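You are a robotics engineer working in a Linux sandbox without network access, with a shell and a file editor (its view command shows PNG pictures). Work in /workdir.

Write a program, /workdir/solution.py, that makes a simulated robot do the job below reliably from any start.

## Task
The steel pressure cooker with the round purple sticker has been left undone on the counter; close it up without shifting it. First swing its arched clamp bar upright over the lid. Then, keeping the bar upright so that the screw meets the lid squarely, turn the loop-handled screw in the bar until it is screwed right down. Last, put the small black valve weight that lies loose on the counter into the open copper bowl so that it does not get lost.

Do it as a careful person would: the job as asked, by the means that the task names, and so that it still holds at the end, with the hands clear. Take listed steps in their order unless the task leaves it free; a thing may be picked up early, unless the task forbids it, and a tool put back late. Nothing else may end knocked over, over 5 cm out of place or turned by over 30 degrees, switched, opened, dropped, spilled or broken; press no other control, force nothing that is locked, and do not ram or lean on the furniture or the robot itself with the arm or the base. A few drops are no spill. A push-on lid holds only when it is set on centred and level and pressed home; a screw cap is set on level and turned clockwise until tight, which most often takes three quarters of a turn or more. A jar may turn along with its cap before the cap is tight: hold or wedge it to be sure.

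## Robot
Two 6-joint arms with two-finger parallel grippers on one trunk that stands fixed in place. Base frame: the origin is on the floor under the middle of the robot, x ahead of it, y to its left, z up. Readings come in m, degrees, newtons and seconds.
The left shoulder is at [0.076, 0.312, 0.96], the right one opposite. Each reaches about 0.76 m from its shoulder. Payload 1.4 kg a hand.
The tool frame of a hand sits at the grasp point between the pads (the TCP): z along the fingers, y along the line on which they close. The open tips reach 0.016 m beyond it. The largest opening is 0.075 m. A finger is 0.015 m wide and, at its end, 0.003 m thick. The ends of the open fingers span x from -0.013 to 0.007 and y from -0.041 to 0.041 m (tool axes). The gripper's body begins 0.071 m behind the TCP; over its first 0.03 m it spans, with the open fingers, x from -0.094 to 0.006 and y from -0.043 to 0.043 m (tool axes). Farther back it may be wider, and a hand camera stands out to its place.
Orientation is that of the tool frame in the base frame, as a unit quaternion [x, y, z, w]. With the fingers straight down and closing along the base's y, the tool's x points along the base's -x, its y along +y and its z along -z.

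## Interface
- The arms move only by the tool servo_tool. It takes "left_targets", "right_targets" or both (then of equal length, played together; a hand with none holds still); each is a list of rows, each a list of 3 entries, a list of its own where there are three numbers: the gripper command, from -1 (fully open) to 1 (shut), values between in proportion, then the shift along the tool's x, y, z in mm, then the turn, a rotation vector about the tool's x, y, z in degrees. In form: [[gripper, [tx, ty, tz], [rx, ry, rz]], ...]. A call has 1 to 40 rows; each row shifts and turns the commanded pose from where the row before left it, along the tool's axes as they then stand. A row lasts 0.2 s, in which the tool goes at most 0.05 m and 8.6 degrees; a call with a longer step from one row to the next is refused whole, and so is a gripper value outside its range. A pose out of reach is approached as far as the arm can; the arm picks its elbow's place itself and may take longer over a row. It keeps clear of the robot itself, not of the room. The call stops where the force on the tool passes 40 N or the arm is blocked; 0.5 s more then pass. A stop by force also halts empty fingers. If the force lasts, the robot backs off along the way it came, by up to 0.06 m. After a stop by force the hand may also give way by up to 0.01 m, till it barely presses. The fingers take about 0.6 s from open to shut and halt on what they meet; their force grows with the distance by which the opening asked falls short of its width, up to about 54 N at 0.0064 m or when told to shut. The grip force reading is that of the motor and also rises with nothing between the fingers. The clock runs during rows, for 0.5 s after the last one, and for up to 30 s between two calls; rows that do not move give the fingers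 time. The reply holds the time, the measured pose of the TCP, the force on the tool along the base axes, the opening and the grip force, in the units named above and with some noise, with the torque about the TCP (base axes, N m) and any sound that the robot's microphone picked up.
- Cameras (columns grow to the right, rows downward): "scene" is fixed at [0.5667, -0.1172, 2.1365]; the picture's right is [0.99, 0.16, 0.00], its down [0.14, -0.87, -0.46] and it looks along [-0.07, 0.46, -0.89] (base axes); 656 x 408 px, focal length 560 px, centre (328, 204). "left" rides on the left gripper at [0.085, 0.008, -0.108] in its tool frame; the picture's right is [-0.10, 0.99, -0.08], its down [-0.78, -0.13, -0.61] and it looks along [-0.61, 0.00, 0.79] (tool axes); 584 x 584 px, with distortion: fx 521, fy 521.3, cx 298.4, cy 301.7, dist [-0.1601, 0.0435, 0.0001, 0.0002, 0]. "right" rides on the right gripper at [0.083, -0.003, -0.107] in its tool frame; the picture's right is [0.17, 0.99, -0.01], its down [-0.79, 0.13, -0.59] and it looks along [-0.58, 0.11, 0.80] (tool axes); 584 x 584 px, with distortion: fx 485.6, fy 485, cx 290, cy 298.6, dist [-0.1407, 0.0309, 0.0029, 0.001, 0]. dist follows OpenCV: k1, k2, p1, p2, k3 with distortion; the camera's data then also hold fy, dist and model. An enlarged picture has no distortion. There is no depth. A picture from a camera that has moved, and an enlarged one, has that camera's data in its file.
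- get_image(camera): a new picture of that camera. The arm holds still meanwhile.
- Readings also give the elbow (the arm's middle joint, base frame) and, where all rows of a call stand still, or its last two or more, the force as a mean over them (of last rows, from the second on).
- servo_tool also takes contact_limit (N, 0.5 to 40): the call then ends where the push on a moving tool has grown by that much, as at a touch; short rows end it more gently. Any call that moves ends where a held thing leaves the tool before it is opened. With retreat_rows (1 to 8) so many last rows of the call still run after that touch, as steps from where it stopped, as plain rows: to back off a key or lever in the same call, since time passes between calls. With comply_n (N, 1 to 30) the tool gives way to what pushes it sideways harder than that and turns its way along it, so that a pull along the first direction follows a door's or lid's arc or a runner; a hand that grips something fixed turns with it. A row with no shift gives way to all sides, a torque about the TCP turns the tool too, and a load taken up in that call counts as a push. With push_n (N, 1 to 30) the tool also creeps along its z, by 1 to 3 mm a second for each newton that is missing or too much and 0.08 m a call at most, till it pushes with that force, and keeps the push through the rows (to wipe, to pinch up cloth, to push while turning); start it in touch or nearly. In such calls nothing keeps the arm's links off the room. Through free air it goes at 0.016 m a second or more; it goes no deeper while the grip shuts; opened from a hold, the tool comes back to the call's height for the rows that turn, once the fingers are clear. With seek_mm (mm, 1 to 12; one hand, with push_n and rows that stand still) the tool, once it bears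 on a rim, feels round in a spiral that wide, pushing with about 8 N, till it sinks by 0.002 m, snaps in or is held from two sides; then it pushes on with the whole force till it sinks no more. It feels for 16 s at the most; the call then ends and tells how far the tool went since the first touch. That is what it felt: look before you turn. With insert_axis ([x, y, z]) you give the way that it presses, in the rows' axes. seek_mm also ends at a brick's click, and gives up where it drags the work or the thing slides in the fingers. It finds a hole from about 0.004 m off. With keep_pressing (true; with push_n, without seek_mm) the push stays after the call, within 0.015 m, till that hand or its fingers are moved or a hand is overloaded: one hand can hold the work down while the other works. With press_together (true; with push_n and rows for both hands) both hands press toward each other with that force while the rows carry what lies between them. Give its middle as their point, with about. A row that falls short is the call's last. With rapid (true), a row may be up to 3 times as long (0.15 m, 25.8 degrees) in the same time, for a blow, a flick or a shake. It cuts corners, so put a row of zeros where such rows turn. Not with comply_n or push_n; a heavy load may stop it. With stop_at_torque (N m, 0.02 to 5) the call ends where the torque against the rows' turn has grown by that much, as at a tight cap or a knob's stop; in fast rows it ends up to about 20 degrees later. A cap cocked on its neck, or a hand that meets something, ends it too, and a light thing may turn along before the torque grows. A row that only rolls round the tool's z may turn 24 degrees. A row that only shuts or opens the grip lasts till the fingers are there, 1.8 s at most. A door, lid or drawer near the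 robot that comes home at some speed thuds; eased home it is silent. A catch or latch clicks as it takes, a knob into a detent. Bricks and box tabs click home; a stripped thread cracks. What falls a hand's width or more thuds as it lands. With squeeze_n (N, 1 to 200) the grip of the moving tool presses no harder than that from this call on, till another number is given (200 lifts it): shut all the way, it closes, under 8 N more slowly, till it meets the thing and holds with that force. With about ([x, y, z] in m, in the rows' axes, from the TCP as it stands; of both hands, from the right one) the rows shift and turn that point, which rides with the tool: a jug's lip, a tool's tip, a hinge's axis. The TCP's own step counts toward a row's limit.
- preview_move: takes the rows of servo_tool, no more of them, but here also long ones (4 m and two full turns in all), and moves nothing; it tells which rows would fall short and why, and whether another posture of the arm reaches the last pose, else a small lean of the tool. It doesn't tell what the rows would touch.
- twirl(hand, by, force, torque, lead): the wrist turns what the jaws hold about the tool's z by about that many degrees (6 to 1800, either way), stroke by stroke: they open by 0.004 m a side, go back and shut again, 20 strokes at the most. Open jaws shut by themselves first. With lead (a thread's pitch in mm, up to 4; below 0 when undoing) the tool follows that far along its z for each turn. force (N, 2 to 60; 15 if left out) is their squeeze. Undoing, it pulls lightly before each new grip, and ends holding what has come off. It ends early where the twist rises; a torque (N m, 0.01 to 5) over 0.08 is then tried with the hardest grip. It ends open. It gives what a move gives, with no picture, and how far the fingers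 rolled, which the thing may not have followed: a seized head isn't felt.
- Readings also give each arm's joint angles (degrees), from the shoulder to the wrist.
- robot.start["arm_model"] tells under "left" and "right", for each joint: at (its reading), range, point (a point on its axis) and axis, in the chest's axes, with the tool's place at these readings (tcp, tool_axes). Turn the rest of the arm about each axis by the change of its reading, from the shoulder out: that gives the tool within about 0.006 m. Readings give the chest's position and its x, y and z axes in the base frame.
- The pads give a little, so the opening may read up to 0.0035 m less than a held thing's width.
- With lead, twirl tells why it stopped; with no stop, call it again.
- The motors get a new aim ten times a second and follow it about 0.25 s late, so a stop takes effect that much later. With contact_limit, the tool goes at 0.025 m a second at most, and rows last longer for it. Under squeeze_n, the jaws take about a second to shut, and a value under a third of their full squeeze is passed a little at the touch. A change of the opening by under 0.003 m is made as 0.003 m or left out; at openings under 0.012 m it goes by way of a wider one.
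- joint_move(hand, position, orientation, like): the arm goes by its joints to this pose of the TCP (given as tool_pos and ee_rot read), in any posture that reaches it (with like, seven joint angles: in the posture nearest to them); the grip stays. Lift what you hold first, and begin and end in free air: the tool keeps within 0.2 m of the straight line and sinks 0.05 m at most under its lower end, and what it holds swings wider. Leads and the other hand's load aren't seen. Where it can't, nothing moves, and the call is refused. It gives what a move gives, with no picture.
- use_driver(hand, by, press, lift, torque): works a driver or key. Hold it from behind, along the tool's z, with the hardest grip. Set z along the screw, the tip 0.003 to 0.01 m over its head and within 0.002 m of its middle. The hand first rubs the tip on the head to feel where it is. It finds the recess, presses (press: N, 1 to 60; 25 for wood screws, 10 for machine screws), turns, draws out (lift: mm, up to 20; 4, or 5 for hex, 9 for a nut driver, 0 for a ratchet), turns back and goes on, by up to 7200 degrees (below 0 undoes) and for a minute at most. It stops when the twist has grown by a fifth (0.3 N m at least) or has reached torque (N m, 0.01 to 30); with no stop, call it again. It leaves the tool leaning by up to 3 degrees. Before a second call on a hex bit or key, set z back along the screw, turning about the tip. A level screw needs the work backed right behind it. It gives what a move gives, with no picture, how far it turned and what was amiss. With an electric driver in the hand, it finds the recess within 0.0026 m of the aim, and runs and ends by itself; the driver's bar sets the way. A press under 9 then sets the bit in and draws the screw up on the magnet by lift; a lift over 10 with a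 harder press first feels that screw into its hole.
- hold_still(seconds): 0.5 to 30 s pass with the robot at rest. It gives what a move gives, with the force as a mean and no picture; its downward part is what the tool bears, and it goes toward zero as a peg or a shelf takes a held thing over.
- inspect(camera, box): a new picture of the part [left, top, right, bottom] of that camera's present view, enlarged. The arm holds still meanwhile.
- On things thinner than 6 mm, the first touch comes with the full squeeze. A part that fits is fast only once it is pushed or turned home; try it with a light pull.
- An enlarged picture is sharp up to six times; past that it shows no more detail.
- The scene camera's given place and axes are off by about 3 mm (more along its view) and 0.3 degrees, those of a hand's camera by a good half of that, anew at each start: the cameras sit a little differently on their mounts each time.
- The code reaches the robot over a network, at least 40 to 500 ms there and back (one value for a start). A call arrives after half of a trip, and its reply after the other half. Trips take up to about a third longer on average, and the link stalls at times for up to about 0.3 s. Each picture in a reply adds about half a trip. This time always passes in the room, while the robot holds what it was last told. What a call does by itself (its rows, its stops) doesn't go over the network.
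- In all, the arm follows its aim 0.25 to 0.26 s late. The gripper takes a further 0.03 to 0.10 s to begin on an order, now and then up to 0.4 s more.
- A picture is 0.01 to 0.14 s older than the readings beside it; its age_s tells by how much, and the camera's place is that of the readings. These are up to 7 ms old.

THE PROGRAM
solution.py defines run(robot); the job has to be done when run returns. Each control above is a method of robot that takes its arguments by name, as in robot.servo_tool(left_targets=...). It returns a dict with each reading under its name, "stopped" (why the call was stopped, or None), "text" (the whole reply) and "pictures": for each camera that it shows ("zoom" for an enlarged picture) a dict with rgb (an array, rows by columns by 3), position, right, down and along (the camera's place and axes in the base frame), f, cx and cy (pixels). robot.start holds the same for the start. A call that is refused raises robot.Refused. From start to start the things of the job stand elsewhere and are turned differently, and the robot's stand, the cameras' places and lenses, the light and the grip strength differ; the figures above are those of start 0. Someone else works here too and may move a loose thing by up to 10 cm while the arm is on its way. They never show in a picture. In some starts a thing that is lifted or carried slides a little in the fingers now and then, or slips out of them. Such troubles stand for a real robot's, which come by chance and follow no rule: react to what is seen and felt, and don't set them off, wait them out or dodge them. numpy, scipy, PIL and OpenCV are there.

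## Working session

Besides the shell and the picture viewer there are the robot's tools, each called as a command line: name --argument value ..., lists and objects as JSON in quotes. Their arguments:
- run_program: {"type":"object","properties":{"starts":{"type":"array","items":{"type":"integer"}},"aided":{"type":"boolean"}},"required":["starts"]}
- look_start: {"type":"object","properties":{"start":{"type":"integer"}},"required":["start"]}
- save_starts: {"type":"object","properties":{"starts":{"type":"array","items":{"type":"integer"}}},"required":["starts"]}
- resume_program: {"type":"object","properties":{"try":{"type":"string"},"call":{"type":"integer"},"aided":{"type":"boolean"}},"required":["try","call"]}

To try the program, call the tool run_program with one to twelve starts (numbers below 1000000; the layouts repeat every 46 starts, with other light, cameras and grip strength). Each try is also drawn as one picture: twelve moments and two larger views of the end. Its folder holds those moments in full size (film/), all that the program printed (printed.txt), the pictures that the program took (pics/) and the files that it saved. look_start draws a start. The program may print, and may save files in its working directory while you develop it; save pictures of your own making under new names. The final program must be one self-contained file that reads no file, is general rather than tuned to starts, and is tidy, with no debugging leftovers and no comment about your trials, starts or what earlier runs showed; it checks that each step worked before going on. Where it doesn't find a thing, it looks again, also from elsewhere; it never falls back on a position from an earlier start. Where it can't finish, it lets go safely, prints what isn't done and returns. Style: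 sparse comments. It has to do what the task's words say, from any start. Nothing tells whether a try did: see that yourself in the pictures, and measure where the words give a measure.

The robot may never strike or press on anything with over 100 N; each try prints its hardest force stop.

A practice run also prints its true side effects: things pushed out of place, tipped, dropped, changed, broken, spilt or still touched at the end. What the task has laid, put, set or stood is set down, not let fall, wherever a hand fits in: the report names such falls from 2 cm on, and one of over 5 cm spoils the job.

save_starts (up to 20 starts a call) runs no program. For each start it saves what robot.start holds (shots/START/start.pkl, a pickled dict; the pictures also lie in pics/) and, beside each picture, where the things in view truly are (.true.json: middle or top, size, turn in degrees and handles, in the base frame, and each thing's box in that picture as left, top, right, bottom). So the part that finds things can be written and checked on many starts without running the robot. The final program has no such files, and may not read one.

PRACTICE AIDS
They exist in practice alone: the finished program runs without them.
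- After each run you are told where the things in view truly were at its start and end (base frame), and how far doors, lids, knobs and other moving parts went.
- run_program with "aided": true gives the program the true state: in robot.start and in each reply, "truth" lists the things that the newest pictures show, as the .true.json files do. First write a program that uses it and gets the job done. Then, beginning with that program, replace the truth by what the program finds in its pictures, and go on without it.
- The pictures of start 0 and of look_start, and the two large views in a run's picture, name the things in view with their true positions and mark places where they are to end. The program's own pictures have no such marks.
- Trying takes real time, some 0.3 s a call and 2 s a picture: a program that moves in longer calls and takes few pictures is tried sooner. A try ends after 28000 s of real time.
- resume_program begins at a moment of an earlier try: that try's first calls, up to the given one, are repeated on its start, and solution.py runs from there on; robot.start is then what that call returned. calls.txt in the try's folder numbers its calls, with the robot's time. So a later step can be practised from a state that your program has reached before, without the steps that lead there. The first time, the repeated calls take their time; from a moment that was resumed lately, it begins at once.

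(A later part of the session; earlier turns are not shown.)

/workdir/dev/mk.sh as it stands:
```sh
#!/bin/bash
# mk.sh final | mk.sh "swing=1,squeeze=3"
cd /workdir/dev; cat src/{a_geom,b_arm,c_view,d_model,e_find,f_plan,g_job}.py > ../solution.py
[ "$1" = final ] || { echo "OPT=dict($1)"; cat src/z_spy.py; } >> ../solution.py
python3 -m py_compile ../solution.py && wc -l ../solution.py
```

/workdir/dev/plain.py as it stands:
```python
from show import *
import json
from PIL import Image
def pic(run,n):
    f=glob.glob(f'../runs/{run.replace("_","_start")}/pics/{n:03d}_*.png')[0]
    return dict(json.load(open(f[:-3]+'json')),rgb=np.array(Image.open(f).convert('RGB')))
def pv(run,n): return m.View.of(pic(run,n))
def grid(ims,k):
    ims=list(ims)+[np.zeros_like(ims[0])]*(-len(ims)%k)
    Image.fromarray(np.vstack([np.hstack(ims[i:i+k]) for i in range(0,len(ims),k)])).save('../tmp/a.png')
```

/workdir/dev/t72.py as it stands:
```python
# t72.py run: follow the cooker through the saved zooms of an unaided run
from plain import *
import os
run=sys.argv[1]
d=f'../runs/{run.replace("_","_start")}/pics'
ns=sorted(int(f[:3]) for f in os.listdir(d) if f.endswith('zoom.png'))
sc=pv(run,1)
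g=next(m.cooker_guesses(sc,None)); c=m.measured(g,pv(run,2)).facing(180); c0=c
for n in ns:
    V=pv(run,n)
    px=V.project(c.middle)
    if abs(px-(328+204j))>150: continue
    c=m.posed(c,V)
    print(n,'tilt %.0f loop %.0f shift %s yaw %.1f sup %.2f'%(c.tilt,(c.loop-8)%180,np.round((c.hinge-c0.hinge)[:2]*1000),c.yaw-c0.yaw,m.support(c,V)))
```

run_program --starts '[1081,1082,1083,1084,1085,1086,1087,1088,1089,1090,1091,1092]'

```text
start 1081: the program ran to its end; ended at 398 s after 250 calls; force stops 0; side effects: pressure cooker valve weight was let fall 3 cm into its place; picture: runs/039_start1081/film.png
truly, at the start (base frame, m): yoke of the sixth steel pressure cooker from the l middle [0.616, -0.101, 1.053], turned to 70.0 degrees (shut 0.0, open 70.0); clamp screw of the sixth steel pressure cooker fro middle [0.537, -0.106, 1.081], turned to 1023.1 degrees (shut 0.0, open 1080.0); pressure cooker valve weight middle [0.751, 0.052, 0.935], turned 167.0 degrees; copper weighing bowl middle [0.792, 0.263, 0.951], turned -48.0 degrees; clamp spindle of the sixth steel pressure cooker f middle [0.588, -0.103, 1.063], slid to 0.0147 (shut 0.0, open 0.017); right stock cupboard door middle [0.515, -0.327, 0.521], turned to 0.0 degrees (shut 0.0, open 108.0); left stock cupboard door middle [0.563, 0.135, 0.521], turned to 0.0 degrees (shut 0.0, open 108.0)
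truly, at the end (base frame, m): yoke of the sixth steel pressure cooker from the l middle [0.707, -0.095, 1.114], turned to 0.0 degrees (shut 0.0, open 70.0); clamp screw of the sixth steel pressure cooker fro middle [0.707, -0.095, 1.184], turned to 0.0 degrees (shut 0.0, open 1080.0); pressure cooker valve weight middle [0.823, 0.273, 0.937], turned -7.0 degrees; copper weighing bowl middle [0.791, 0.264, 0.951], turned -49.0 degrees
truly, parts that move: yoke of the sixth steel pressure cooker from the l turns from 0 (shut) to 70 (open) degrees: 70 at the start, -0 to 70 on the way, 0 at the end; clamp screw of the sixth steel pressure cooker fro turns from 0 (shut) to 1080 (open) degrees: 1023.1 at the start, 0 to 1023.1 on the way, 0 at the end; clamp spindle of the sixth steel pressure cooker f slides from 0 (shut) to 17 (open) mm: 14.7 at the start, 0 to 14.7 on the way, -0 at the end; right stock cupboard door turns from 0 (shut) to 108 (open) degrees: 0 at the start, 0 to 0 on the way, 0 at the end; left stock cupboard door turns from 0 (shut) to 108 (open) degrees: 0 at the start, 0 to 0 on the way, 0 at the end; shop scale tare button slides from 0 (shut) to 2 (open) mm: -0 at the start, -0 to -0 on the way, -0 at the end; card reader enter key slides from 0 (shut) to 2 (open) mm: -0 at the start, -0 to -0 on the way, -0 at the end; card reader cancel key slides from 0 (shut) to 2 (open) mm: -0 at the start, -0 to -0 on the way, -0 at the end
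Done: the cooker is closed and the valve weight is in the bowl.

start 1082: the program ran to its end; ended at 364 s after 249 calls; force stops 0; side effects: pressure cooker valve weight was let fall 2 cm into its place; picture: runs/039_start1082/film.png
truly, at the start (base frame, m): yoke of the sixth steel pressure cooker from the l middle [0.616, 0.096, 1.08], turned to 70.0 degrees (shut 0.0, open 70.0); clamp screw of the sixth steel pressure cooker fro middle [0.545, 0.136, 1.11], turned to 1023.1 degrees (shut 0.0, open 1080.0); pressure cooker valve weight middle [0.65, 0.2, 0.959], turned -79.0 degrees; copper weighing bowl middle [0.768, 0.436, 0.975], turned -86.0 degrees; right stock cupboard door middle [0.564, -0.212, 0.535], turned to 0.0 degrees (shut 0.0, open 108.0); clamp spindle of the sixth steel pressure cooker f middle [0.591, 0.11, 1.09], slid to 0.0151 (shut 0.0, open 0.018); left stock cupboard door middle [0.509, 0.261, 0.535], turned to 0.0 degrees (shut 0.0, open 108.0)
truly, at the end (base frame, m): yoke of the sixth steel pressure cooker from the l middle [0.697, 0.054, 1.143], turned to 0.0 degrees (shut 0.0, open 70.0); clamp screw of the sixth steel pressure cooker fro middle [0.697, 0.054, 1.215], turned to 0.0 degrees (shut 0.0, open 1080.0); pressure cooker valve weight middle [0.799, 0.433, 0.961], turned -120.0 degrees; copper weighing bowl middle [0.765, 0.438, 0.975], turned -89.0 degrees
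truly, parts that move: yoke of the sixth steel pressure cooker from the l turns from 0 (shut) to 70 (open) degrees: 70 at the start, -0 to 70 on the way, 0 at the end; clamp screw of the sixth steel pressure cooker fro turns from 0 (shut) to 1080 (open) degrees: 1023.1 at the start, -0 to 1023.1 on the way, 0 at the end; right stock cupboard door turns from 0 (shut) to 108 (open) degrees: 0 at the start, 0 to 0 on the way, 0 at the end; clamp spindle of the sixth steel pressure cooker f slides from 0 (shut) to 18 (open) mm: 15.1 at the start, 0 to 15.1 on the way, -0 at the end; left stock cupboard door turns from 0 (shut) to 108 (open) degrees: 0 at the start, 0 to 0 on the way, 0 at the end; counter kettle bail turns from 0 (shut) to 70 (open) degrees: 0 at the start, 0 to 0 on the way, 0 at the end; shop scale tare button slides from 0 (shut) to 2 (open) mm: -0 at the start, -0 to -0 on the way, -0 at the end
Trouble: the weight is not where it was
Done: the cooker is closed and the valve weight is in the bowl.

start 1083: the program ran to its end; ended at 356 s after 236 calls; force stops 0; side effects: none; picture: runs/039_start1083/film.png
truly, at the start (base frame, m): yoke of the sixth steel pressure cooker from the l middle [0.61, -0.009, 0.944], turned to 70.0 degrees (shut 0.0, open 70.0); clamp screw of the sixth steel pressure cooker fro middle [0.539, -0.004, 0.97], turned to 1023.1 degrees (shut 0.0, open 1080.0); pressure cooker valve weight middle [0.588, 0.129, 0.838], turned 137.0 degrees; copper weighing bowl middle [0.722, 0.179, 0.852], turned -143.0 degrees; clamp spindle of the sixth steel pressure cooker f middle [0.585, -0.007, 0.953], slid to 0.0132 (shut 0.0, open 0.015); steel pressure cooker middle [0.689, -0.015, 0.894], turned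 -94.0 degrees; gift card middle [0.6, 0.657, 0.829], turned -11.0 degrees; pressure cooker lid middle [0.689, -0.015, 0.978], turned -94.0 degrees; coin middle [0.765, 0.528, 0.83], turned 89.0 degrees; ink pad middle [0.85, -0.334, 0.836], turned -91.0 degrees; right stock cupboard door middle [0.535, -0.239, 0.466], turned to 0.0 degrees (shut 0.0, open 108.0)
truly, at the end (base frame, m): yoke of the sixth steel pressure cooker from the l middle [0.693, -0.014, 0.999], turned to 0.0 degrees (shut 0.0, open 70.0); clamp screw of the sixth steel pressure cooker fro middle [0.693, -0.014, 1.061], turned to 0.0 degrees (shut 0.0, open 1080.0); pressure cooker valve weight middle [0.728, 0.179, 0.84], turned 146.0 degrees; copper weighing bowl middle [0.722, 0.18, 0.852], turned -142.0 degrees
truly, parts that move: yoke of the sixth steel pressure cooker from the l turns from 0 (shut) to 70 (open) degrees: 70 at the start, -0 to 70 on the way, 0 at the end; clamp screw of the sixth steel pressure cooker fro turns from 0 (shut) to 1080 (open) degrees: 1023.1 at the start, -0 to 1024.4 on the way, 0 at the end; clamp spindle of the sixth steel pressure cooker f slides from 0 (shut) to 15 (open) mm: 13.2 at the start, -0 to 13.2 on the way, -0 at the end; right stock cupboard door turns from 0 (shut) to 108 (open) degrees: 0 at the start, 0 to 0 on the way, 0 at the end; counter kettle bail turns from 0 (shut) to 70 (open) degrees: -0 at the start, -0 to -0 on the way, -0 at the end; shop scale tare button slides from 0 (shut) to 2 (open) mm: -0 at the start, -0 to -0 on the way, -0 at the end; left stock cupboard door turns from 0 (shut) to 108 (open) degrees: 0 at the start, 0 to 0 on the way, 0 at the end; card reader enter key slides from 0 (shut) to 2 (open) mm: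 -0 at the start, -0 to -0 on the way, -0 at the end
Done: the cooker is closed and the valve weight is in the bowl.

start 1084: the program ran to its end; ended at 356 s after 236 calls; force stops 0; side effects: none; picture: runs/039_start1084/film.png
truly, at the start (base frame, m): yoke of the sixth steel pressure cooker from the l middle [0.619, 0.03, 0.966], turned to 70.0 degrees (shut 0.0, open 70.0); clamp screw of the sixth steel pressure cooker fro middle [0.554, 0.0, 0.992], turned to 1023.1 degrees (shut 0.0, open 1080.0); pressure cooker valve weight middle [0.559, 0.267, 0.859], turned 86.0 degrees; copper weighing bowl middle [0.701, 0.349, 0.874], turned 123.0 degrees; clamp spindle of the sixth steel pressure cooker f middle [0.596, 0.02, 0.975], slid to 0.0133 (shut 0.0, open 0.015); steel pressure cooker middle [0.691, 0.063, 0.916], turned -65.0 degrees; pressure cooker lid middle [0.691, 0.063, 1.0], turned -65.0 degrees; left stock cupboard door middle [0.522, 0.228, 0.485], turned to 0.0 degrees (shut 0.0, open 108.0); right stock cupboard door middle [0.569, -0.189, 0.485], turned to 0.0 degrees (shut 0.0, open 108.0)
truly, at the end (base frame, m): yoke of the sixth steel pressure cooker from the l middle [0.696, 0.067, 1.021], turned to 0.0 degrees (shut 0.0, open 70.0); clamp screw of the sixth steel pressure cooker fro middle [0.696, 0.067, 1.084], turned to 0.0 degrees (shut 0.0, open 1080.0); pressure cooker valve weight middle [0.709, 0.353, 0.861], turned 95.0 degrees; copper weighing bowl middle [0.7, 0.35, 0.874], turned 124.0 degrees
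truly, parts that move: yoke of the sixth steel pressure cooker from the l turns from 0 (shut) to 70 (open) degrees: 70 at the start, -0 to 70 on the way, 0 at the end; clamp screw of the sixth steel pressure cooker fro turns from 0 (shut) to 1080 (open) degrees: 1023.1 at the start, -0 to 1023.1 on the way, 0 at the end; clamp spindle of the sixth steel pressure cooker f slides from 0 (shut) to 15 (open) mm: 13.3 at the start, -0 to 13.3 on the way, -0 at the end; left stock cupboard door turns from 0 (shut) to 108 (open) degrees: 0 at the start, 0 to 0 on the way, 0 at the end; right stock cupboard door turns from 0 (shut) to 108 (open) degrees: 0 at the start, 0 to 0 on the way, 0 at the end; counter kettle bail turns from 0 (shut) to 70 (open) degrees: 0 at the start, 0 to 0 on the way, 0 at the end; shop scale tare button slides from 0 (shut) to 2 (open) mm: -0 at the start, -0 to -0 on the way, -0 at the end; card reader enter key slides from 0 (shut) to 2 (open) mm: -0 at the start, -0 to -0 on the way, -0 at the end
Done: the cooker is closed and the valve weight is in the bowl.

start 1085: the program ran to its end; ended at 366 s after 231 calls; force stops 0; side effects: none; picture: runs/039_start1085/film.png
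truly, at the start (base frame, m): yoke of the sixth steel pressure cooker from the l middle [0.577, 0.018, 1.073], turned to 70.0 degrees (shut 0.0, open 70.0); clamp screw of the sixth steel pressure cooker fro middle [0.498, 0.024, 1.102], turned to 1023.1 degrees (shut 0.0, open 1080.0); pressure cooker valve weight middle [0.56, 0.243, 0.953], turned 36.0 degrees; copper weighing bowl middle [0.713, 0.292, 0.969], turned 133.0 degrees; left stock cupboard door middle [0.492, 0.204, 0.535], turned to 0.0 degrees (shut 0.0, open 108.0); clamp spindle of the sixth steel pressure cooker f middle [0.549, 0.02, 1.083], slid to 0.0149 (shut 0.0, open 0.017); right stock cupboard door middle [0.546, -0.263, 0.535], turned to 0.0 degrees (shut 0.0, open 108.0)
truly, at the end (base frame, m): yoke of the sixth steel pressure cooker from the l middle [0.669, 0.012, 1.135], turned to 0.0 degrees (shut 0.0, open 70.0); clamp screw of the sixth steel pressure cooker fro middle [0.669, 0.012, 1.205], turned to 0.0 degrees (shut 0.0, open 1080.0); pressure cooker valve weight middle [0.726, 0.293, 0.955], turned 39.0 degrees; copper weighing bowl middle [0.711, 0.292, 0.969], turned 132.0 degrees
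truly, parts that move: yoke of the sixth steel pressure cooker from the l turns from 0 (shut) to 70 (open) degrees: 70 at the start, -0 to 70 on the way, 0 at the end; clamp screw of the sixth steel pressure cooker fro turns from 0 (shut) to 1080 (open) degrees: 1023.1 at the start, -0 to 1023.1 on the way, 0 at the end; left stock cupboard door turns from 0 (shut) to 108 (open) degrees: 0 at the start, 0 to 0 on the way, 0 at the end; clamp spindle of the sixth steel pressure cooker f slides from 0 (shut) to 17 (open) mm: 14.9 at the start, -0 to 14.9 on the way, -0 at the end; right stock cupboard door turns from 0 (shut) to 108 (open) degrees: 0 at the start, 0 to 0 on the way, 0 at the end; shop scale tare button slides from 0 (shut) to 2 (open) mm: -0 at the start, -0 to -0 on the way, -0 at the end; card reader enter key slides from 0 (shut) to 2 (open) mm: -0 at the start, -0 to -0 on the way, -0 at the end; card reader five key slides from 0 (shut) to 2 (open) mm: -0 at the start, -0 to -0 on the way, -0 at the end
Done: the cooker is closed and the valve weight is in the bowl.

start 1086: the program ran to its end; ended at 397 s after 260 calls; force stops 0; side effects: none; picture: runs/039_start1086/film.png
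truly, at the start (base frame, m): yoke of the sixth steel pressure cooker from the l middle [0.49, 0.4, 1.043], turned to 70.0 degrees (shut 0.0, open 70.0); clamp screw of the sixth steel pressure cooker fro middle [0.436, 0.344, 1.072], turned to 1023.1 degrees (shut 0.0, open 1080.0); pressure cooker valve weight middle [0.332, 0.519, 0.926], turned 113.0 degrees; copper weighing bowl middle [0.467, 0.738, 0.942], turned -109.0 degrees; clamp spindle of the sixth steel pressure cooker f middle [0.471, 0.38, 1.053], slid to 0.0146 (shut 0.0, open 0.017); steel pressure cooker middle [0.551, 0.463, 0.988], turned -44.0 degrees; pressure cooker lid middle [0.551, 0.463, 1.081], turned -44.0 degrees; left stock cupboard door middle [0.281, 0.496, 0.515], turned to 0.0 degrees (shut 0.0, open 108.0)
truly, at the end (base frame, m): yoke of the sixth steel pressure cooker from the l middle [0.55, 0.463, 1.104], turned to 0.0 degrees (shut 0.0, open 70.0); clamp screw of the sixth steel pressure cooker fro middle [0.55, 0.463, 1.173], turned to 0.0 degrees (shut 0.0, open 1080.0); pressure cooker valve weight middle [0.465, 0.741, 0.928], turned -75.0 degrees; copper weighing bowl middle [0.451, 0.722, 0.942], turned -108.0 degrees; pressure cooker lid middle [0.55, 0.463, 1.081], turned -43.0 degrees; steel pressure cooker middle [0.55, 0.463, 0.988], turned -43.0 degrees
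truly, parts that move: yoke of the sixth steel pressure cooker from the l turns from 0 (shut) to 70 (open) degrees: 70 at the start, -0 to 70 on the way, 0 at the end; clamp screw of the sixth steel pressure cooker fro turns from 0 (shut) to 1080 (open) degrees: 1023.1 at the start, -0 to 1023.1 on the way, 0 at the end; clamp spindle of the sixth steel pressure cooker f slides from 0 (shut) to 17 (open) mm: 14.6 at the start, 0 to 14.6 on the way, -0 at the end; left stock cupboard door turns from 0 (shut) to 108 (open) degrees: 0 at the start, 0 to 0 on the way, 0 at the end; counter kettle bail turns from 0 (shut) to 70 (open) degrees: 0 at the start, 0 to 0 on the way, 0 at the end; shop scale tare button slides from 0 (shut) to 2 (open) mm: -0 at the start, -0 to -0 on the way, -0 at the end
Trouble: stopped in row 5 (left hand): the held thing left the tool; the commanded pose is now the measured one
Trouble: stopped in row 6 (left hand): the held thing left the tool; the commanded pose is now the measured one
Done: the cooker is closed and the valve weight is in the bowl.

start 1087: the program ran to its end; ended at 297 s after 140 calls; force stops 0; side effects: cooker c was pushed out of place; picture: runs/039_start1087/film.png
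truly, at the start (base frame, m): yoke of the sixth steel pressure cooker from the l middle [0.621, 0.07, 0.999], turned to 70.0 degrees (shut 0.0, open 70.0); clamp screw of the sixth steel pressure cooker fro middle [0.564, 0.118, 1.026], turned to 1023.1 degrees (shut 0.0, open 1080.0); pressure cooker valve weight middle [0.687, 0.212, 0.889], turned -75.0 degrees; copper weighing bowl middle [0.782, 0.297, 0.904], turned -93.0 degrees; clamp spindle of the sixth steel pressure cooker f middle [0.601, 0.087, 1.009], slid to 0.0138 (shut 0.0, open 0.016); steel pressure cooker middle [0.684, 0.017, 0.948], turned -130.0 degrees; right stock cupboard door middle [0.545, -0.235, 0.501], turned to 0.0 degrees (shut 0.0, open 108.0); pressure cooker lid middle [0.684, 0.017, 1.035], turned -130.0 degrees; left stock cupboard door middle [0.537, 0.201, 0.501], turned to 0.0 degrees (shut 0.0, open 108.0); gift card middle [0.578, 0.703, 0.88], turned -9.0 degrees
truly, at the end (base frame, m): yoke of the sixth steel pressure cooker from the l middle [0.701, 0.031, 0.999], turned to 70.0 degrees (shut 0.0, open 70.0); clamp screw of the sixth steel pressure cooker fro middle [0.629, 0.046, 1.026], turned to 976.3 degrees (shut 0.0, open 1080.0); pressure cooker valve weight middle [0.687, 0.212, 0.889], turned -75.0 degrees; copper weighing bowl middle [0.782, 0.297, 0.904], turned -93.0 degrees
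truly, parts that move: yoke of the sixth steel pressure cooker from the l turns from 0 (shut) to 70 (open) degrees: 70 at the start, 7 to 70 on the way, 70 at the end; clamp screw of the sixth steel pressure cooker fro turns from 0 (shut) to 1080 (open) degrees: 1023.1 at the start, 962.8 to 1023.1 on the way, 976.3 at the end; clamp spindle of the sixth steel pressure cooker f slides from 0 (shut) to 16 (open) mm: 13.8 at the start, 13 to 13.8 on the way, 13.2 at the end; right stock cupboard door turns from 0 (shut) to 108 (open) degrees: 0 at the start, 0 to 0 on the way, 0 at the end; left stock cupboard door turns from 0 (shut) to 108 (open) degrees: 0 at the start, 0 to 0 on the way, 0 at the end; shop scale tare button slides from 0 (shut) to 2 (open) mm: -0 at the start, -0 to -0 on the way, -0 at the end; counter kettle bail turns from 0 (shut) to 70 (open) degrees: -0 at the start, -0 to -0 on the way, -0 at the end
Trouble: the cooker is not where it was
Trouble: the bar does not stay upright
Trouble: the bar does not stay upright
Trouble: neither arm can safely get at the work
Trouble: neither arm can safely get at the work
Trouble: neither arm can safely get at the work
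Trouble: neither arm can safely get at the work
Not done: the cooker is not closed, and the valve weight is not in the bowl.

start 1088: the program ran to its end; ended at 511 s after 290 calls; force stops 0; side effects: cooker c was pushed out of place; picture: runs/039_start1088/film.png
truly, at the start (base frame, m): yoke of the sixth steel pressure cooker from the l middle [0.614, -0.031, 1.081], turned to 70.0 degrees (shut 0.0, open 70.0); clamp screw of the sixth steel pressure cooker fro middle [0.566, -0.096, 1.111], turned to 1023.1 degrees (shut 0.0, open 1080.0); pressure cooker valve weight middle [0.514, 0.208, 0.961], turned 94.0 degrees; copper weighing bowl middle [0.718, 0.385, 0.977], turned 43.0 degrees; left stock cupboard door middle [0.493, 0.23, 0.539], turned to 0.0 degrees (shut 0.0, open 108.0); right stock cupboard door middle [0.541, -0.241, 0.539], turned to 0.0 degrees (shut 0.0, open 108.0); clamp spindle of the sixth steel pressure cooker f middle [0.597, -0.054, 1.092], slid to 0.015 (shut 0.0, open 0.017)
truly, at the end (base frame, m): yoke of the sixth steel pressure cooker from the l middle [0.663, 0.07, 1.144], turned to 0.0 degrees (shut 0.0, open 70.0); clamp screw of the sixth steel pressure cooker fro middle [0.663, 0.07, 1.215], turned to 0.0 degrees (shut 0.0, open 1080.0); pressure cooker valve weight middle [0.752, 0.38, 0.962], turned -167.0 degrees; copper weighing bowl middle [0.718, 0.385, 0.977], turned 43.0 degrees
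truly, parts that move: yoke of the sixth steel pressure cooker from the l turns from 0 (shut) to 70 (open) degrees: 70 at the start, -0 to 70 on the way, 0 at the end; clamp screw of the sixth steel pressure cooker fro turns from 0 (shut) to 1080 (open) degrees: 1023.1 at the start, -0 to 1023.1 on the way, 0 at the end; left stock cupboard door turns from 0 (shut) to 108 (open) degrees: 0 at the start, 0 to 0 on the way, 0 at the end; right stock cupboard door turns from 0 (shut) to 108 (open) degrees: 0 at the start, 0 to 0 on the way, 0 at the end; clamp spindle of the sixth steel pressure cooker f slides from 0 (shut) to 17 (open) mm: 15 at the start, -0 to 15 on the way, -0 at the end; shop scale tare button slides from 0 (shut) to 2 (open) mm: -0 at the start, -0 to -0 on the way, -0 at the end; card reader enter key slides from 0 (shut) to 2 (open) mm: -0 at the start, -0 to -0 on the way, -0 at the end
Trouble: stopped in row 5 (left hand): the held thing left the tool; the commanded pose is now the measured one
Done: the cooker is closed and the valve weight is in the bowl.

start 1089: the program ran to its end; ended at 454 s after 243 calls; force stops 0; side effects: none; picture: runs/039_start1089/film.png
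truly, at the start (base frame, m): yoke of the sixth steel pressure cooker from the l middle [0.484, -0.177, 0.972], turned to 70.0 degrees (shut 0.0, open 70.0); clamp screw of the sixth steel pressure cooker fro middle [0.446, -0.238, 0.998], turned to 1023.1 degrees (shut 0.0, open 1080.0); pressure cooker valve weight middle [0.405, 0.024, 0.865], turned 145.0 degrees; copper weighing bowl middle [0.659, 0.177, 0.879], turned 93.0 degrees; clamp spindle of the sixth steel pressure cooker f middle [0.471, -0.199, 0.981], slid to 0.0134 (shut 0.0, open 0.016); steel pressure cooker middle [0.527, -0.11, 0.922], turned -32.0 degrees; coin middle [0.587, 0.451, 0.857], turned -89.0 degrees; pressure cooker lid middle [0.527, -0.11, 1.006], turned -32.0 degrees; gift card middle [0.416, 0.576, 0.856], turned -9.0 degrees; coin middle [0.624, 0.456, 0.857], turned -89.0 degrees; ink pad middle [0.701, -0.418, 0.863], turned -89.0 degrees; card reader middle [0.68, 0.523, 0.881], turned -81.0 degrees; guarantee card middle [0.675, -0.545, 0.857], turned 1.0 degrees; right stock cupboard door middle [0.379, -0.332, 0.489], turned to 0.0 degrees (shut 0.0, open 108.0); shop scale tare button middle [0.775, 0.214, 0.916], slid to -0.0 (shut 0.0, open 0.002); second left unit drawer middle [0.554, 0.587, 0.606], slid to 0.0 (shut 0.0, open 0.447)
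truly, at the end (base frame, m): yoke of the sixth steel pressure cooker from the l middle [0.527, -0.109, 1.028], turned to 0.0 degrees (shut 0.0, open 70.0); clamp screw of the sixth steel pressure cooker fro middle [0.527, -0.109, 1.091], turned to -0.0 degrees (shut 0.0, open 1080.0); pressure cooker valve weight middle [0.652, 0.182, 0.866], turned 174.0 degrees; copper weighing bowl middle [0.648, 0.18, 0.879], turned 95.0 degrees; clamp spindle of the sixth steel pressure cooker f middle [0.527, -0.109, 1.041], slid to -0.0 (shut 0.0, open 0.016); pressure cooker lid middle [0.527, -0.109, 1.006], turned -33.0 degrees; steel pressure cooker middle [0.527, -0.109, 0.922], turned -33.0 degrees
truly, parts that move: yoke of the sixth steel pressure cooker from the l turns from 0 (shut) to 70 (open) degrees: 70 at the start, -0 to 70 on the way, 0 at the end; clamp screw of the sixth steel pressure cooker fro turns from 0 (shut) to 1080 (open) degrees: 1023.1 at the start, -0 to 1026.2 on the way, -0 at the end; clamp spindle of the sixth steel pressure cooker f slides from 0 (shut) to 16 (open) mm: 13.4 at the start, 0 to 13.4 on the way, -0 at the end; right stock cupboard door turns from 0 (shut) to 108 (open) degrees: 0 at the start, 0 to 0 on the way, 0 at the end; shop scale tare button slides from 0 (shut) to 2 (open) mm: -0 at the start, -0 to -0 on the way, -0 at the end; second left unit drawer slides from 0 (shut) to 447 (open) mm: 0 at the start, 0 to 0 on the way, 0 at the end; counter kettle bail turns from 0 (shut) to 70 (open) degrees: 0 at the start, 0 to 0 on the way, 0 at the end
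Trouble: the weight is not where it was
Done: the cooker is closed and the valve weight is in the bowl.

start 1090: the program ran to its end; ended at 403 s after 236 calls; force stops 0; side effects: pressure cooker valve weight was let fall 2 cm into its place; picture: runs/039_start1090/film.png
truly, at the start (base frame, m): yoke of the sixth steel pressure cooker from the l middle [0.634, -0.046, 0.955], turned to 70.0 degrees (shut 0.0, open 70.0); clamp screw of the sixth steel pressure cooker fro middle [0.599, 0.016, 0.981], turned to 1023.1 degrees (shut 0.0, open 1080.0); pressure cooker valve weight middle [0.622, 0.053, 0.848], turned -23.0 degrees; copper weighing bowl middle [0.811, 0.15, 0.863], turned -35.0 degrees; steel pressure cooker middle [0.673, -0.116, 0.905], turned -151.0 degrees; pressure cooker lid middle [0.673, -0.116, 0.989], turned -151.0 degrees; clamp spindle of the sixth steel pressure cooker f middle [0.622, -0.024, 0.964], slid to 0.0134 (shut 0.0, open 0.016); coin middle [0.786, 0.42, 0.84], turned -94.0 degrees; right stock cupboard door middle [0.51, -0.341, 0.473], turned to 0.0 degrees (shut 0.0, open 108.0); ink pad middle [0.823, -0.455, 0.847], turned -94.0 degrees; coin middle [0.824, 0.422, 0.84], turned -94.0 degrees
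truly, at the end (base frame, m): yoke of the sixth steel pressure cooker from the l middle [0.675, -0.116, 1.011], turned to 0.0 degrees (shut 0.0, open 70.0); clamp screw of the sixth steel pressure cooker fro middle [0.675, -0.116, 1.074], turned to 0.0 degrees (shut 0.0, open 1080.0); pressure cooker valve weight middle [0.826, 0.145, 0.85], turned 156.0 degrees; copper weighing bowl middle [0.809, 0.151, 0.863], turned -36.0 degrees
truly, parts that move: yoke of the sixth steel pressure cooker from the l turns from 0 (shut) to 70 (open) degrees: 70 at the start, -0 to 70 on the way, 0 at the end; clamp screw of the sixth steel pressure cooker fro turns from 0 (shut) to 1080 (open) degrees: 1023.1 at the start, -0 to 1023.1 on the way, 0 at the end; clamp spindle of the sixth steel pressure cooker f slides from 0 (shut) to 16 (open) mm: 13.4 at the start, 0 to 13.4 on the way, -0 at the end; right stock cupboard door turns from 0 (shut) to 108 (open) degrees: 0 at the start, 0 to 0 on the way, 0 at the end; shop scale tare button slides from 0 (shut) to 2 (open) mm: -0 at the start, -0 to -0 on the way, -0 at the end; counter kettle bail turns from 0 (shut) to 70 (open) degrees: -0 at the start, -0 to -0 on the way, -0 at the end; left stock cupboard door turns from 0 (shut) to 108 (open) degrees: 0 at the start, 0 to 0 on the way, 0 at the end; card reader enter key slides from 0 (shut) to 2 (open) mm: -0 at the start, -0 to -0 on the way, -0 at the end
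Done: the cooker is closed and the valve weight is in the bowl.

start 1091: the program ran to its end; ended at 429 s after 244 calls; force stops 0; side effects: none; picture: runs/039_start1091/film.png
truly, at the start (base frame, m): yoke of the sixth steel pressure cooker from the l middle [0.494, -0.443, 0.984], turned to 70.0 degrees (shut 0.0, open 70.0); clamp screw of the sixth steel pressure cooker fro middle [0.504, -0.371, 1.011], turned to 1023.1 degrees (shut 0.0, open 1080.0); pressure cooker valve weight middle [0.559, -0.345, 0.875], turned 97.0 degrees; copper weighing bowl middle [0.723, -0.471, 0.89], turned 36.0 degrees; steel pressure cooker middle [0.484, -0.524, 0.933], turned 173.0 degrees; pressure cooker lid middle [0.484, -0.524, 1.019], turned 173.0 degrees; clamp spindle of the sixth steel pressure cooker f middle [0.498, -0.418, 0.993], slid to 0.0136 (shut 0.0, open 0.016); right stock cupboard door middle [0.212, -0.604, 0.494], turned to 0.0 degrees (shut 0.0, open 108.0)
truly, at the end (base frame, m): yoke of the sixth steel pressure cooker from the l middle [0.484, -0.523, 1.041], turned to 0.0 degrees (shut 0.0, open 70.0); clamp screw of the sixth steel pressure cooker fro middle [0.485, -0.523, 1.105], turned to 0.0 degrees (shut 0.0, open 1080.0); pressure cooker valve weight middle [0.726, -0.474, 0.877], turned 84.0 degrees; copper weighing bowl middle [0.711, -0.469, 0.89], turned 36.0 degrees; clamp spindle of the sixth steel pressure cooker f middle [0.484, -0.523, 1.055], slid to -0.0 (shut 0.0, open 0.016); pressure cooker lid middle [0.484, -0.523, 1.019], turned 172.0 degrees; steel pressure cooker middle [0.484, -0.523, 0.933], turned 172.0 degrees
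truly, parts that move: yoke of the sixth steel pressure cooker from the l turns from 0 (shut) to 70 (open) degrees: 70 at the start, -0 to 70 on the way, 0 at the end; clamp screw of the sixth steel pressure cooker fro turns from 0 (shut) to 1080 (open) degrees: 1023.1 at the start, -0 to 1023.1 on the way, 0 at the end; clamp spindle of the sixth steel pressure cooker f slides from 0 (shut) to 16 (open) mm: 13.6 at the start, 0 to 13.6 on the way, -0 at the end; right stock cupboard door turns from 0 (shut) to 108 (open) degrees: 0 at the start, 0 to 0 on the way, 0 at the end; shop scale tare button slides from 0 (shut) to 2 (open) mm: -0 at the start, -0 to -0 on the way, -0 at the end; counter kettle bail turns from 0 (shut) to 70 (open) degrees: -0 at the start, -0 to -0 on the way, -0 at the end; left stock cupboard door turns from 0 (shut) to 108 (open) degrees: 0 at the start, 0 to 0 on the way, 0 at the end; card reader enter key slides from 0 (shut) to 2 (open) mm: -0 at the start, -0 to -0 on the way, -0 at the end
Done: the cooker is closed and the valve weight is in the bowl.

start 1092: the program ran to its end; ended at 361 s after 235 calls; force stops 0; side effects: none; picture: runs/039_start1092/film.png
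truly, at the start (base frame, m): yoke of the sixth steel pressure cooker from the l middle [0.491, 0.397, 0.966], turned to 70.0 degrees (shut 0.0, open 70.0); clamp screw of the sixth steel pressure cooker fro middle [0.437, 0.349, 0.992], turned to 1023.1 degrees (shut 0.0, open 1080.0); pressure cooker valve weight middle [0.444, 0.587, 0.859], turned -90.0 degrees; copper weighing bowl middle [0.614, 0.639, 0.873], turned -94.0 degrees; coin middle [0.252, 0.922, 0.851], turned -49.0 degrees; coin middle [0.277, 0.95, 0.851], turned -49.0 degrees; clamp spindle of the sixth steel pressure cooker f middle [0.472, 0.38, 0.975], slid to 0.0134 (shut 0.0, open 0.016); steel pressure cooker middle [0.551, 0.45, 0.916], turned -48.0 degrees; pressure cooker lid middle [0.551, 0.45, 1.0], turned -48.0 degrees; shop scale tare button middle [0.549, 0.86, 0.91], slid to -0.0 (shut 0.0, open 0.002); left stock cupboard door middle [0.32, 0.508, 0.483], turned to 0.0 degrees (shut 0.0, open 108.0)
truly, at the end (base frame, m): yoke of the sixth steel pressure cooker from the l middle [0.548, 0.458, 1.022], turned to 0.0 degrees (shut 0.0, open 70.0); clamp screw of the sixth steel pressure cooker fro middle [0.548, 0.458, 1.085], turned to 0.0 degrees (shut 0.0, open 1080.0); pressure cooker valve weight middle [0.625, 0.643, 0.861], turned -108.0 degrees; copper weighing bowl middle [0.614, 0.638, 0.873], turned -94.0 degrees; clamp spindle of the sixth steel pressure cooker f middle [0.548, 0.458, 1.036], slid to -0.0 (shut 0.0, open 0.016); pressure cooker lid middle [0.548, 0.458, 1.0], turned -58.0 degrees; steel pressure cooker middle [0.548, 0.458, 0.916], turned -58.0 degrees
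truly, parts that move: yoke of the sixth steel pressure cooker from the l turns from 0 (shut) to 70 (open) degrees: 70 at the start, -0 to 70 on the way, 0 at the end; clamp screw of the sixth steel pressure cooker fro turns from 0 (shut) to 1080 (open) degrees: 1023.1 at the start, -0 to 1023.1 on the way, 0 at the end; clamp spindle of the sixth steel pressure cooker f slides from 0 (shut) to 16 (open) mm: 13.4 at the start, -0 to 13.4 on the way, -0 at the end; shop scale tare button slides from 0 (shut) to 2 (open) mm: -0 at the start, -0 to -0 on the way, -0 at the end; left stock cupboard door turns from 0 (shut) to 108 (open) degrees: 0 at the start, 0 to 0 on the way, 0 at the end; counter kettle bail turns from 0 (shut) to 70 (open) degrees: 0 at the start, 0 to 0 on the way, 0 at the end
Trouble: the weight is not between the fingers
Done: the cooker is closed and the valve weight is in the bowl.
```

```bash
cd /workdir; cd dev; for r in 1087 1088; do sed -n 7,62p ../runs/039_start$r/calls.txt | awk '{printf "%s:%s:%s ", $1,$2,substr($4,1,3)}'; echo; ls ../runs/039_start$r/pics | grep png | head -44 | tail -38 | sed 's/.png//' | tr '\n' ' '; echo; done; cat > t78.py <<'E'
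from plain import *
import os
run=sys.argv[1]; a,b=int(sys.argv[2]),int(sys.argv[3]); k=int(sys.argv[4]) if len(sys.argv)>4 else 5
d=f'../runs/{run.replace("_","_start")}/pics'
fs=[f for f in sorted(os.listdir(d)) if f.endswith('.png') and a<=int(f[:3])<=b and 'scene' not in f]
ims=[]
for f in fs:
    im=pic(run,int(f[:3]))['rgb']; h,w=im.shape[:2]; im=im[:,(w-h)//2:(w+h)//2]
    im=cv2.resize(im,(320,320),interpolation=cv2.INTER_AREA); cv2.putText(im,f[:-4],(2,14),0,.5,(255,255,0)); ims.append(im)
grid(ims[:3*k],k)
E
python3 t78.py 039_1087 14 70
```

```text
7:30.8:get 8:31.1:ins 9:33.4:get 10:34.4:ins 11:36.2:ser 12:43.1:ser 13:43.3:ins 14:44.9:get 15:48.5:ser 16:50.0:ser 17:50.9:ser 18:51.0:get 19:53.3:ser 20:53.5:get 21:55.6:ser 22:60.7:ser 23:60.9:ins 24:65.1:ser 25:65.3:ins 26:69.5:ser 27:69.6:ins 28:73.8:ser 29:74.0:ins 30:77.1:ser 31:77.3:ins 32:80.2:ser 33:80.4:ins 34:83.1:ser 35:83.3:ins 36:86.1:ser 37:87.2:ser 38:88.7:ser 39:90.2:ser 40:91.7:ser 41:96.3:ser 42:97.2:joi 43:97.3:get 44:97.6:ins 45:115.9:ins 46:118.6:get 47:119.4:ins 48:121.8:ser 49:127.6:ser 50:127.7:ins 51:129.0:get 52:131.5:ser 53:132.4:ser 54:133.9:ser 55:134.1:get 56:136.3:ser 57:136.5:get 58:138.8:ser 59:144.0:ser 60:144.2:ins 61:147.4:ser 62:147.5:ins 
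011_zoom 012_scene 013_zoom 017_zoom 018_left 023_left 025_left 030_zoom 032_zoom 035_zoom 037_zoom 040_zoom 042_zoom 045_zoom 055_scene 056_zoom 057_zoom 059_scene 060_zoom 064_zoom 065_left 069_left 072_left 076_zoom 078_zoom 081_zoom 083_zoom 085_zoom 088_zoom 090_zoom 093_zoom 099_zoom 103_scene 104_zoom 105_scene 106_zoom 109_zoom 110_left 
7:30.9:get 8:31.5:ins 9:34.9:get 10:36.2:ins 11:38.2:ser 12:47.4:ser 13:49.3:ser 14:49.7:ins 15:51.4:get 16:54.6:ser 17:55.6:ser 18:57.3:ser 19:58.4:ser 20:58.8:get 21:61.1:ser 22:62.2:ser 23:62.6:get 24:64.9:ser 25:67.5:ser 26:67.9:ins 27:71.8:ser 28:72.2:ins 29:77.0:ser 30:77.4:ins 31:81.3:ser 32:81.7:ins 33:85.3:ser 34:85.7:ins 35:88.7:ser 36:89.1:ins 37:91.9:ser 38:92.3:ins 39:94.8:ser 40:95.8:ser 41:97.3:ser 42:99.0:ser 43:100.7:ser 44:101.1:ins 45:104.9:ser 46:108.9:ser 47:109.3:ins 48:111.0:get 49:114.5:ser 50:115.6:ser 51:116.0:ins 52:117.3:get 53:120.8:ser 54:122.1:ser 55:123.8:ser 56:125.1:ser 57:126.4:ser 58:127.7:ser 59:129.0:ser 60:130.3:ser 61:133.1:ser 62:134.8:ser 
011_zoom 012_scene 013_zoom 018_zoom 019_left 025_left 029_left 033_zoom 035_zoom 038_zoom 040_zoom 043_zoom 045_zoom 048_zoom 055_zoom 059_zoom 060_left 064_zoom 065_left 080_zoom 081_left 093_zoom 094_left 106_zoom 107_left 119_zoom 120_left 131_zoom 132_left 144_zoom 145_left 156_zoom 157_left 168_zoom 169_left 180_zoom 181_left 193_zoom 
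```

View /workdir/tmp/a.png

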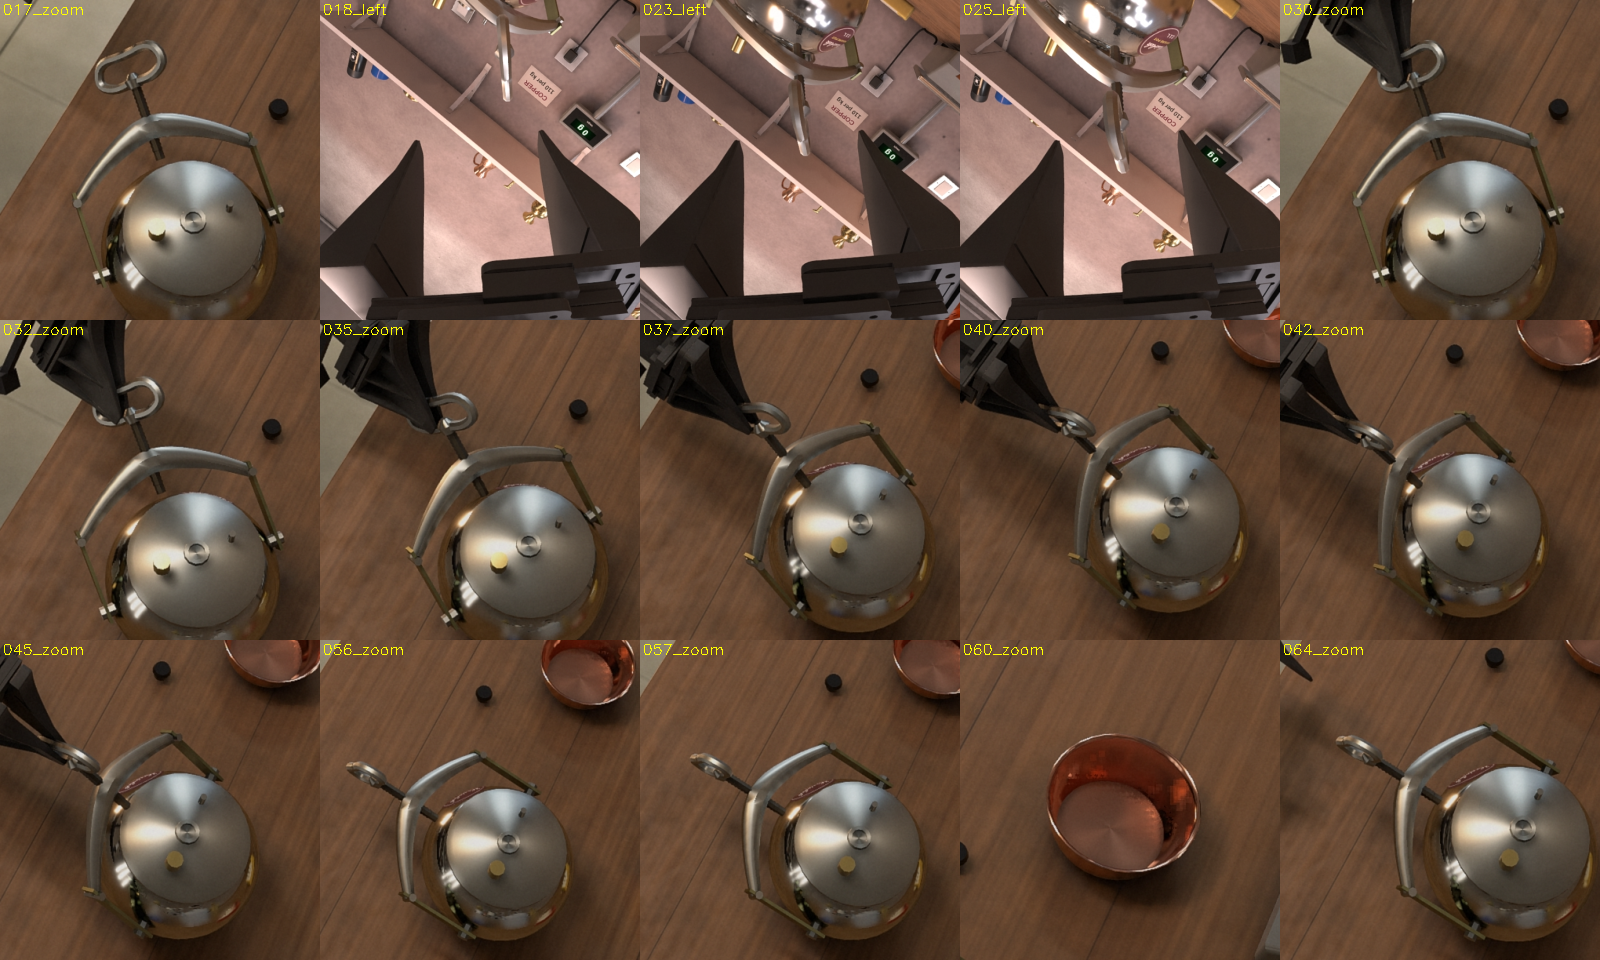

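```bash
cd /workdir/dev; sed -i 's/^for n in ns:/for n in [n for n in ns if n<=int((sys.argv+[9999])[2])]:/' t72.py; python3 t72.py 039_1087 60; echo; python3 t72.py 039_1088 | awk 'NR<16 || NR%2==0'; sed -n '1,78p' src/f_plan.py
```

```text
2 tilt 70 loop 123 shift [-0.  0.] yaw 0.0 sup 0.73
11 tilt 70 loop 123 shift [-0. -0.] yaw -0.0 sup 0.73
17 tilt 70 loop 124 shift [ 0. -0.] yaw -0.0 sup 0.71
30 tilt 69 loop 121 shift [-0. -0.] yaw -0.6 sup 0.62
32 tilt 64 loop 120 shift [13. -7.] yaw 3.2 sup 0.59
35 tilt 53 loop 108 shift [ 37. -10.] yaw 15.1 sup 0.64
37 tilt 40 loop 89 shift [ 55. -16.] yaw 20.7 sup 0.23
40 tilt 30 loop 79 shift [ 74. -14.] yaw 35.2 sup 0.28
42 tilt 32 loop 52 shift [76.  4.] yaw 53.0 sup 0.33
45 tilt 42 loop 58 shift [76. 13.] yaw 48.7 sup 0.31
56 tilt 38 loop 67 shift [61.  2.] yaw 58.4 sup 0.26
57 tilt 39 loop 55 shift [62.  2.] yaw 58.7 sup 0.27

2 tilt 71 loop 123 shift [-0.  0.] yaw 0.0 sup 0.71
11 tilt 71 loop 123 shift [-0.  0.] yaw 0.1 sup 0.71
18 tilt 71 loop 122 shift [-0.  0.] yaw -0.0 sup 0.66
33 tilt 71 loop 111 shift [-0. -0.] yaw 1.0 sup 0.64
35 tilt 59 loop 109 shift [-0. -1.] yaw 1.6 sup 0.65
38 tilt 39 loop 108 shift [-2. -1.] yaw 0.4 sup 0.60
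40 tilt 20 loop 109 shift [-2. -1.] yaw -0.7 sup 0.58
43 tilt 7 loop 108 shift [-4. -1.] yaw -1.6 sup 0.56
45 tilt 2 loop 108 shift [-4. -1.] yaw -1.5 sup 0.58
48 tilt -0 loop 108 shift [-4. -1.] yaw -1.6 sup 0.57
55 tilt -0 loop 109 shift [-4. -1.] yaw -1.7 sup 0.60
59 tilt 0 loop 109 shift [-4. -1.] yaw -1.7 sup 0.60
64 tilt -0 loop 109 shift [-3. -1.] yaw -1.6 sup 0.60
80 tilt 0 loop 59 shift [-3. -1.] yaw -1.6 sup 0.63
93 tilt 0 loop 161 shift [-3. -1.] yaw -1.6 sup 0.64
106 tilt 0 loop 58 shift [-3. -1.] yaw -1.7 sup 0.63
131 tilt 0 loop 54 shift [-3. -1.] yaw -1.7 sup 0.63
156 tilt 0 loop 57 shift [-3. -1.] yaw -1.7 sup 0.63
180 tilt 0 loop 54 shift [-3. -2.] yaw -1.7 sup 0.61
205 tilt 0 loop 57 shift [-3. -1.] yaw -1.7 sup 0.59
218 tilt 0 loop 180 shift [-3. -1.] yaw -1.8 sup 0.56
238 tilt 0 loop 1 shift [-4. 27.] yaw -31.9 sup 0.67
245 tilt 0 loop 1 shift [-4. 27.] yaw -31.9 sup 0.67
251 tilt 0 loop 0 shift [-4. 27.] yaw -31.8 sup 0.67
258 tilt 0 loop 1 shift [-4. 28.] yaw -32.2 sup 0.66
267 tilt 0 loop 0 shift [-4. 29.] yaw -34.0 sup 0.62
# ---------------------------------------------------------------- planning

STAND_OFF, SINK = 0.085, 0.005
PUSH_GAP = 0.006
PUSH_RADIUS = 0.029
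STROKE_END = 140
WEDGE = turn(Y, 15)


def plan_rise(arm, cooker):
    """Postures that fold the arm up, first swinging aside where the hand would brush the cooker."""
    def postures(aside):
        first, second = (arm.posture + [aside, -up, 0, 0, 0, 0] for up in (2, 20))
        return np.array([first, second, [second[0], *FOLDED]])

    def cost(aside):
        hands = (pos + hand_points(arm.gap) @ axes.T
                 for pos, axes in joint_route(arm.side, [arm.posture, *postures(aside)]))
        return sum(shortfall(cooker.clearance(hand), 0.03, 0.01) for hand in hands)

    return postures(min((0, 7, -7), key=cost) if cooker else 0)


def swing_pose(cooker, height, tilt, way, slant):
    """The fingers hold the screw at this height, coming from the given way, slant degrees off its axis."""
    axes = cooker.frame(tilt) @ attitude(way, 90 - slant)
    return cooker.point(height, tilt) - 0.007 * axes[:, 2], axes


def approach(pose):
    return [pose, backed_off(pose, STAND_OFF)]


def swing_options(side, cooker, usable):
    """Holds on the boss (in the loop's plane) and on the spindle (across it), cheapest first."""
    straight = bearing(cooker.hinge - arm_root(side)) - cooker.yaw
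    options = []
    for on_boss in (True, False):
        height = BOSS_HEIGHT + cooker.lift - (0 if on_boss else 0.021)
        ways = cooker.loop + np.array([0, 180]) + (90 if on_boss else 0)
        slants = range(-30, 91, 10) if on_boss else range(60, 101, 10)
        starts = [s for s in product(ways, range(-36, 37, 12), slants)
                  if usable(approach(swing_pose(cooker, height, cooker.tilt, s[0] + s[1], s[2])))]
        ends = [e for e in product(range(-45, 46, 5), range(60, 111, 3))
                if usable([swing_pose(cooker, height, 0, straight + e[0], e[1])])]
        for (way, skew, slant), (yaw, last_slant) in product(starts, ends):
            twist, slip = wrap(straight + yaw - way - skew), last_slant - slant
            cost = abs(twist) + 0.5 * abs(slip) + 0.02 * yaw**2
            if on_boss and skew + twist < 30:
                cost += 0.1 * skew**2
            elif not on_boss and abs(skew + twist) < 40:
                cost += 0.02 * (skew**2 + (skew + twist)**2 + (slant - 90)**2)
            else:
                continue
            options.append((cost, height, way + skew, twist, slant, slip))
    return sorted(options)


def plan_swing(arm, cooker):
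    """The cost of the best hold, the opening that it needs, and the hand's pose for each tilt of the bar."""
    for spare, margin, room, penalty in ((0.018, 10, 0.022, 0), (0.01, 7, 0.014, 20), (0.003, 4, 0.007, 50),
                                         (-0.015, 2, 0.007, 100)):
        def usable(poses):
            bodies = (pos + BODY @ axes.T for pos, axes in poses)
            return arm.reaches(poses, spare, margin) and all(
                min(cooker.pot_clearance(body), body[:, 2].min() - cooker.counter) > room for body in bodies)

        for cost, height, way, twist, slant, slip in swing_options(arm.side, cooker, usable)[:600]:
            def pose_at(seen, tilt):
                done = 1 - tilt / cooker.tilt
                return swing_pose(seen, height, tilt, way + done * twist, slant + done * slip)

            if usable([pose_at(cooker, tilt) for tilt in np.linspace(0, cooker.tilt, 12)]):
                return cost + penalty, 0.07 if height > BOSS_HEIGHT + cooker.lift - 0.01 else 0.028, pose_at
    return np.inf, None, None


def stroke_point(angle, radius):
```

```bash
cd /workdir/dev; ls ../runs/039_start1088/pics | grep png | sed 's/.png//' | awk -F_ '$1>=190 && $1<=270' | tr '\n' ' '; sed -n 165,215p ../runs/039_start1088/calls.txt | awk '{printf "%s:%s ", $1,substr($4,1,3)}'; python3 t78.py 039_1088 205 239 4; ./mk.sh "attempts=1,noweight=1"
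```

```text
193_zoom 194_left 205_zoom 206_left 214_zoom 215_left 218_zoom 219_left 232_zoom 233_left 238_zoom 239_left 242_zoom 243_left 245_zoom 246_left 248_zoom 249_left 251_zoom 252_left 255_zoom 256_left 258_zoom 259_left 261_zoom 262_left 267_zoom 268_left 165:ser 166:ser 167:ser 168:ser 169:ser 170:ser 171:ser 172:ser 173:ser 174:ins 175:get 176:ser 177:ser 178:ser 179:ser 180:ser 181:ser 182:ser 183:ins 184:get 185:ser 186:ins 187:get 188:ser 189:ser 190:ser 191:ser 192:ser 193:ser 194:ser 195:ser 196:ser 197:ser 198:ser 199:ins 200:get 201:ser 202:ser 203:ser 204:ser 205:ins 206:get 207:ser 208:ins 209:get 210:ser 211:ins 212:get 213:ser 214:ins 215:get 1611 ../solution.py
```

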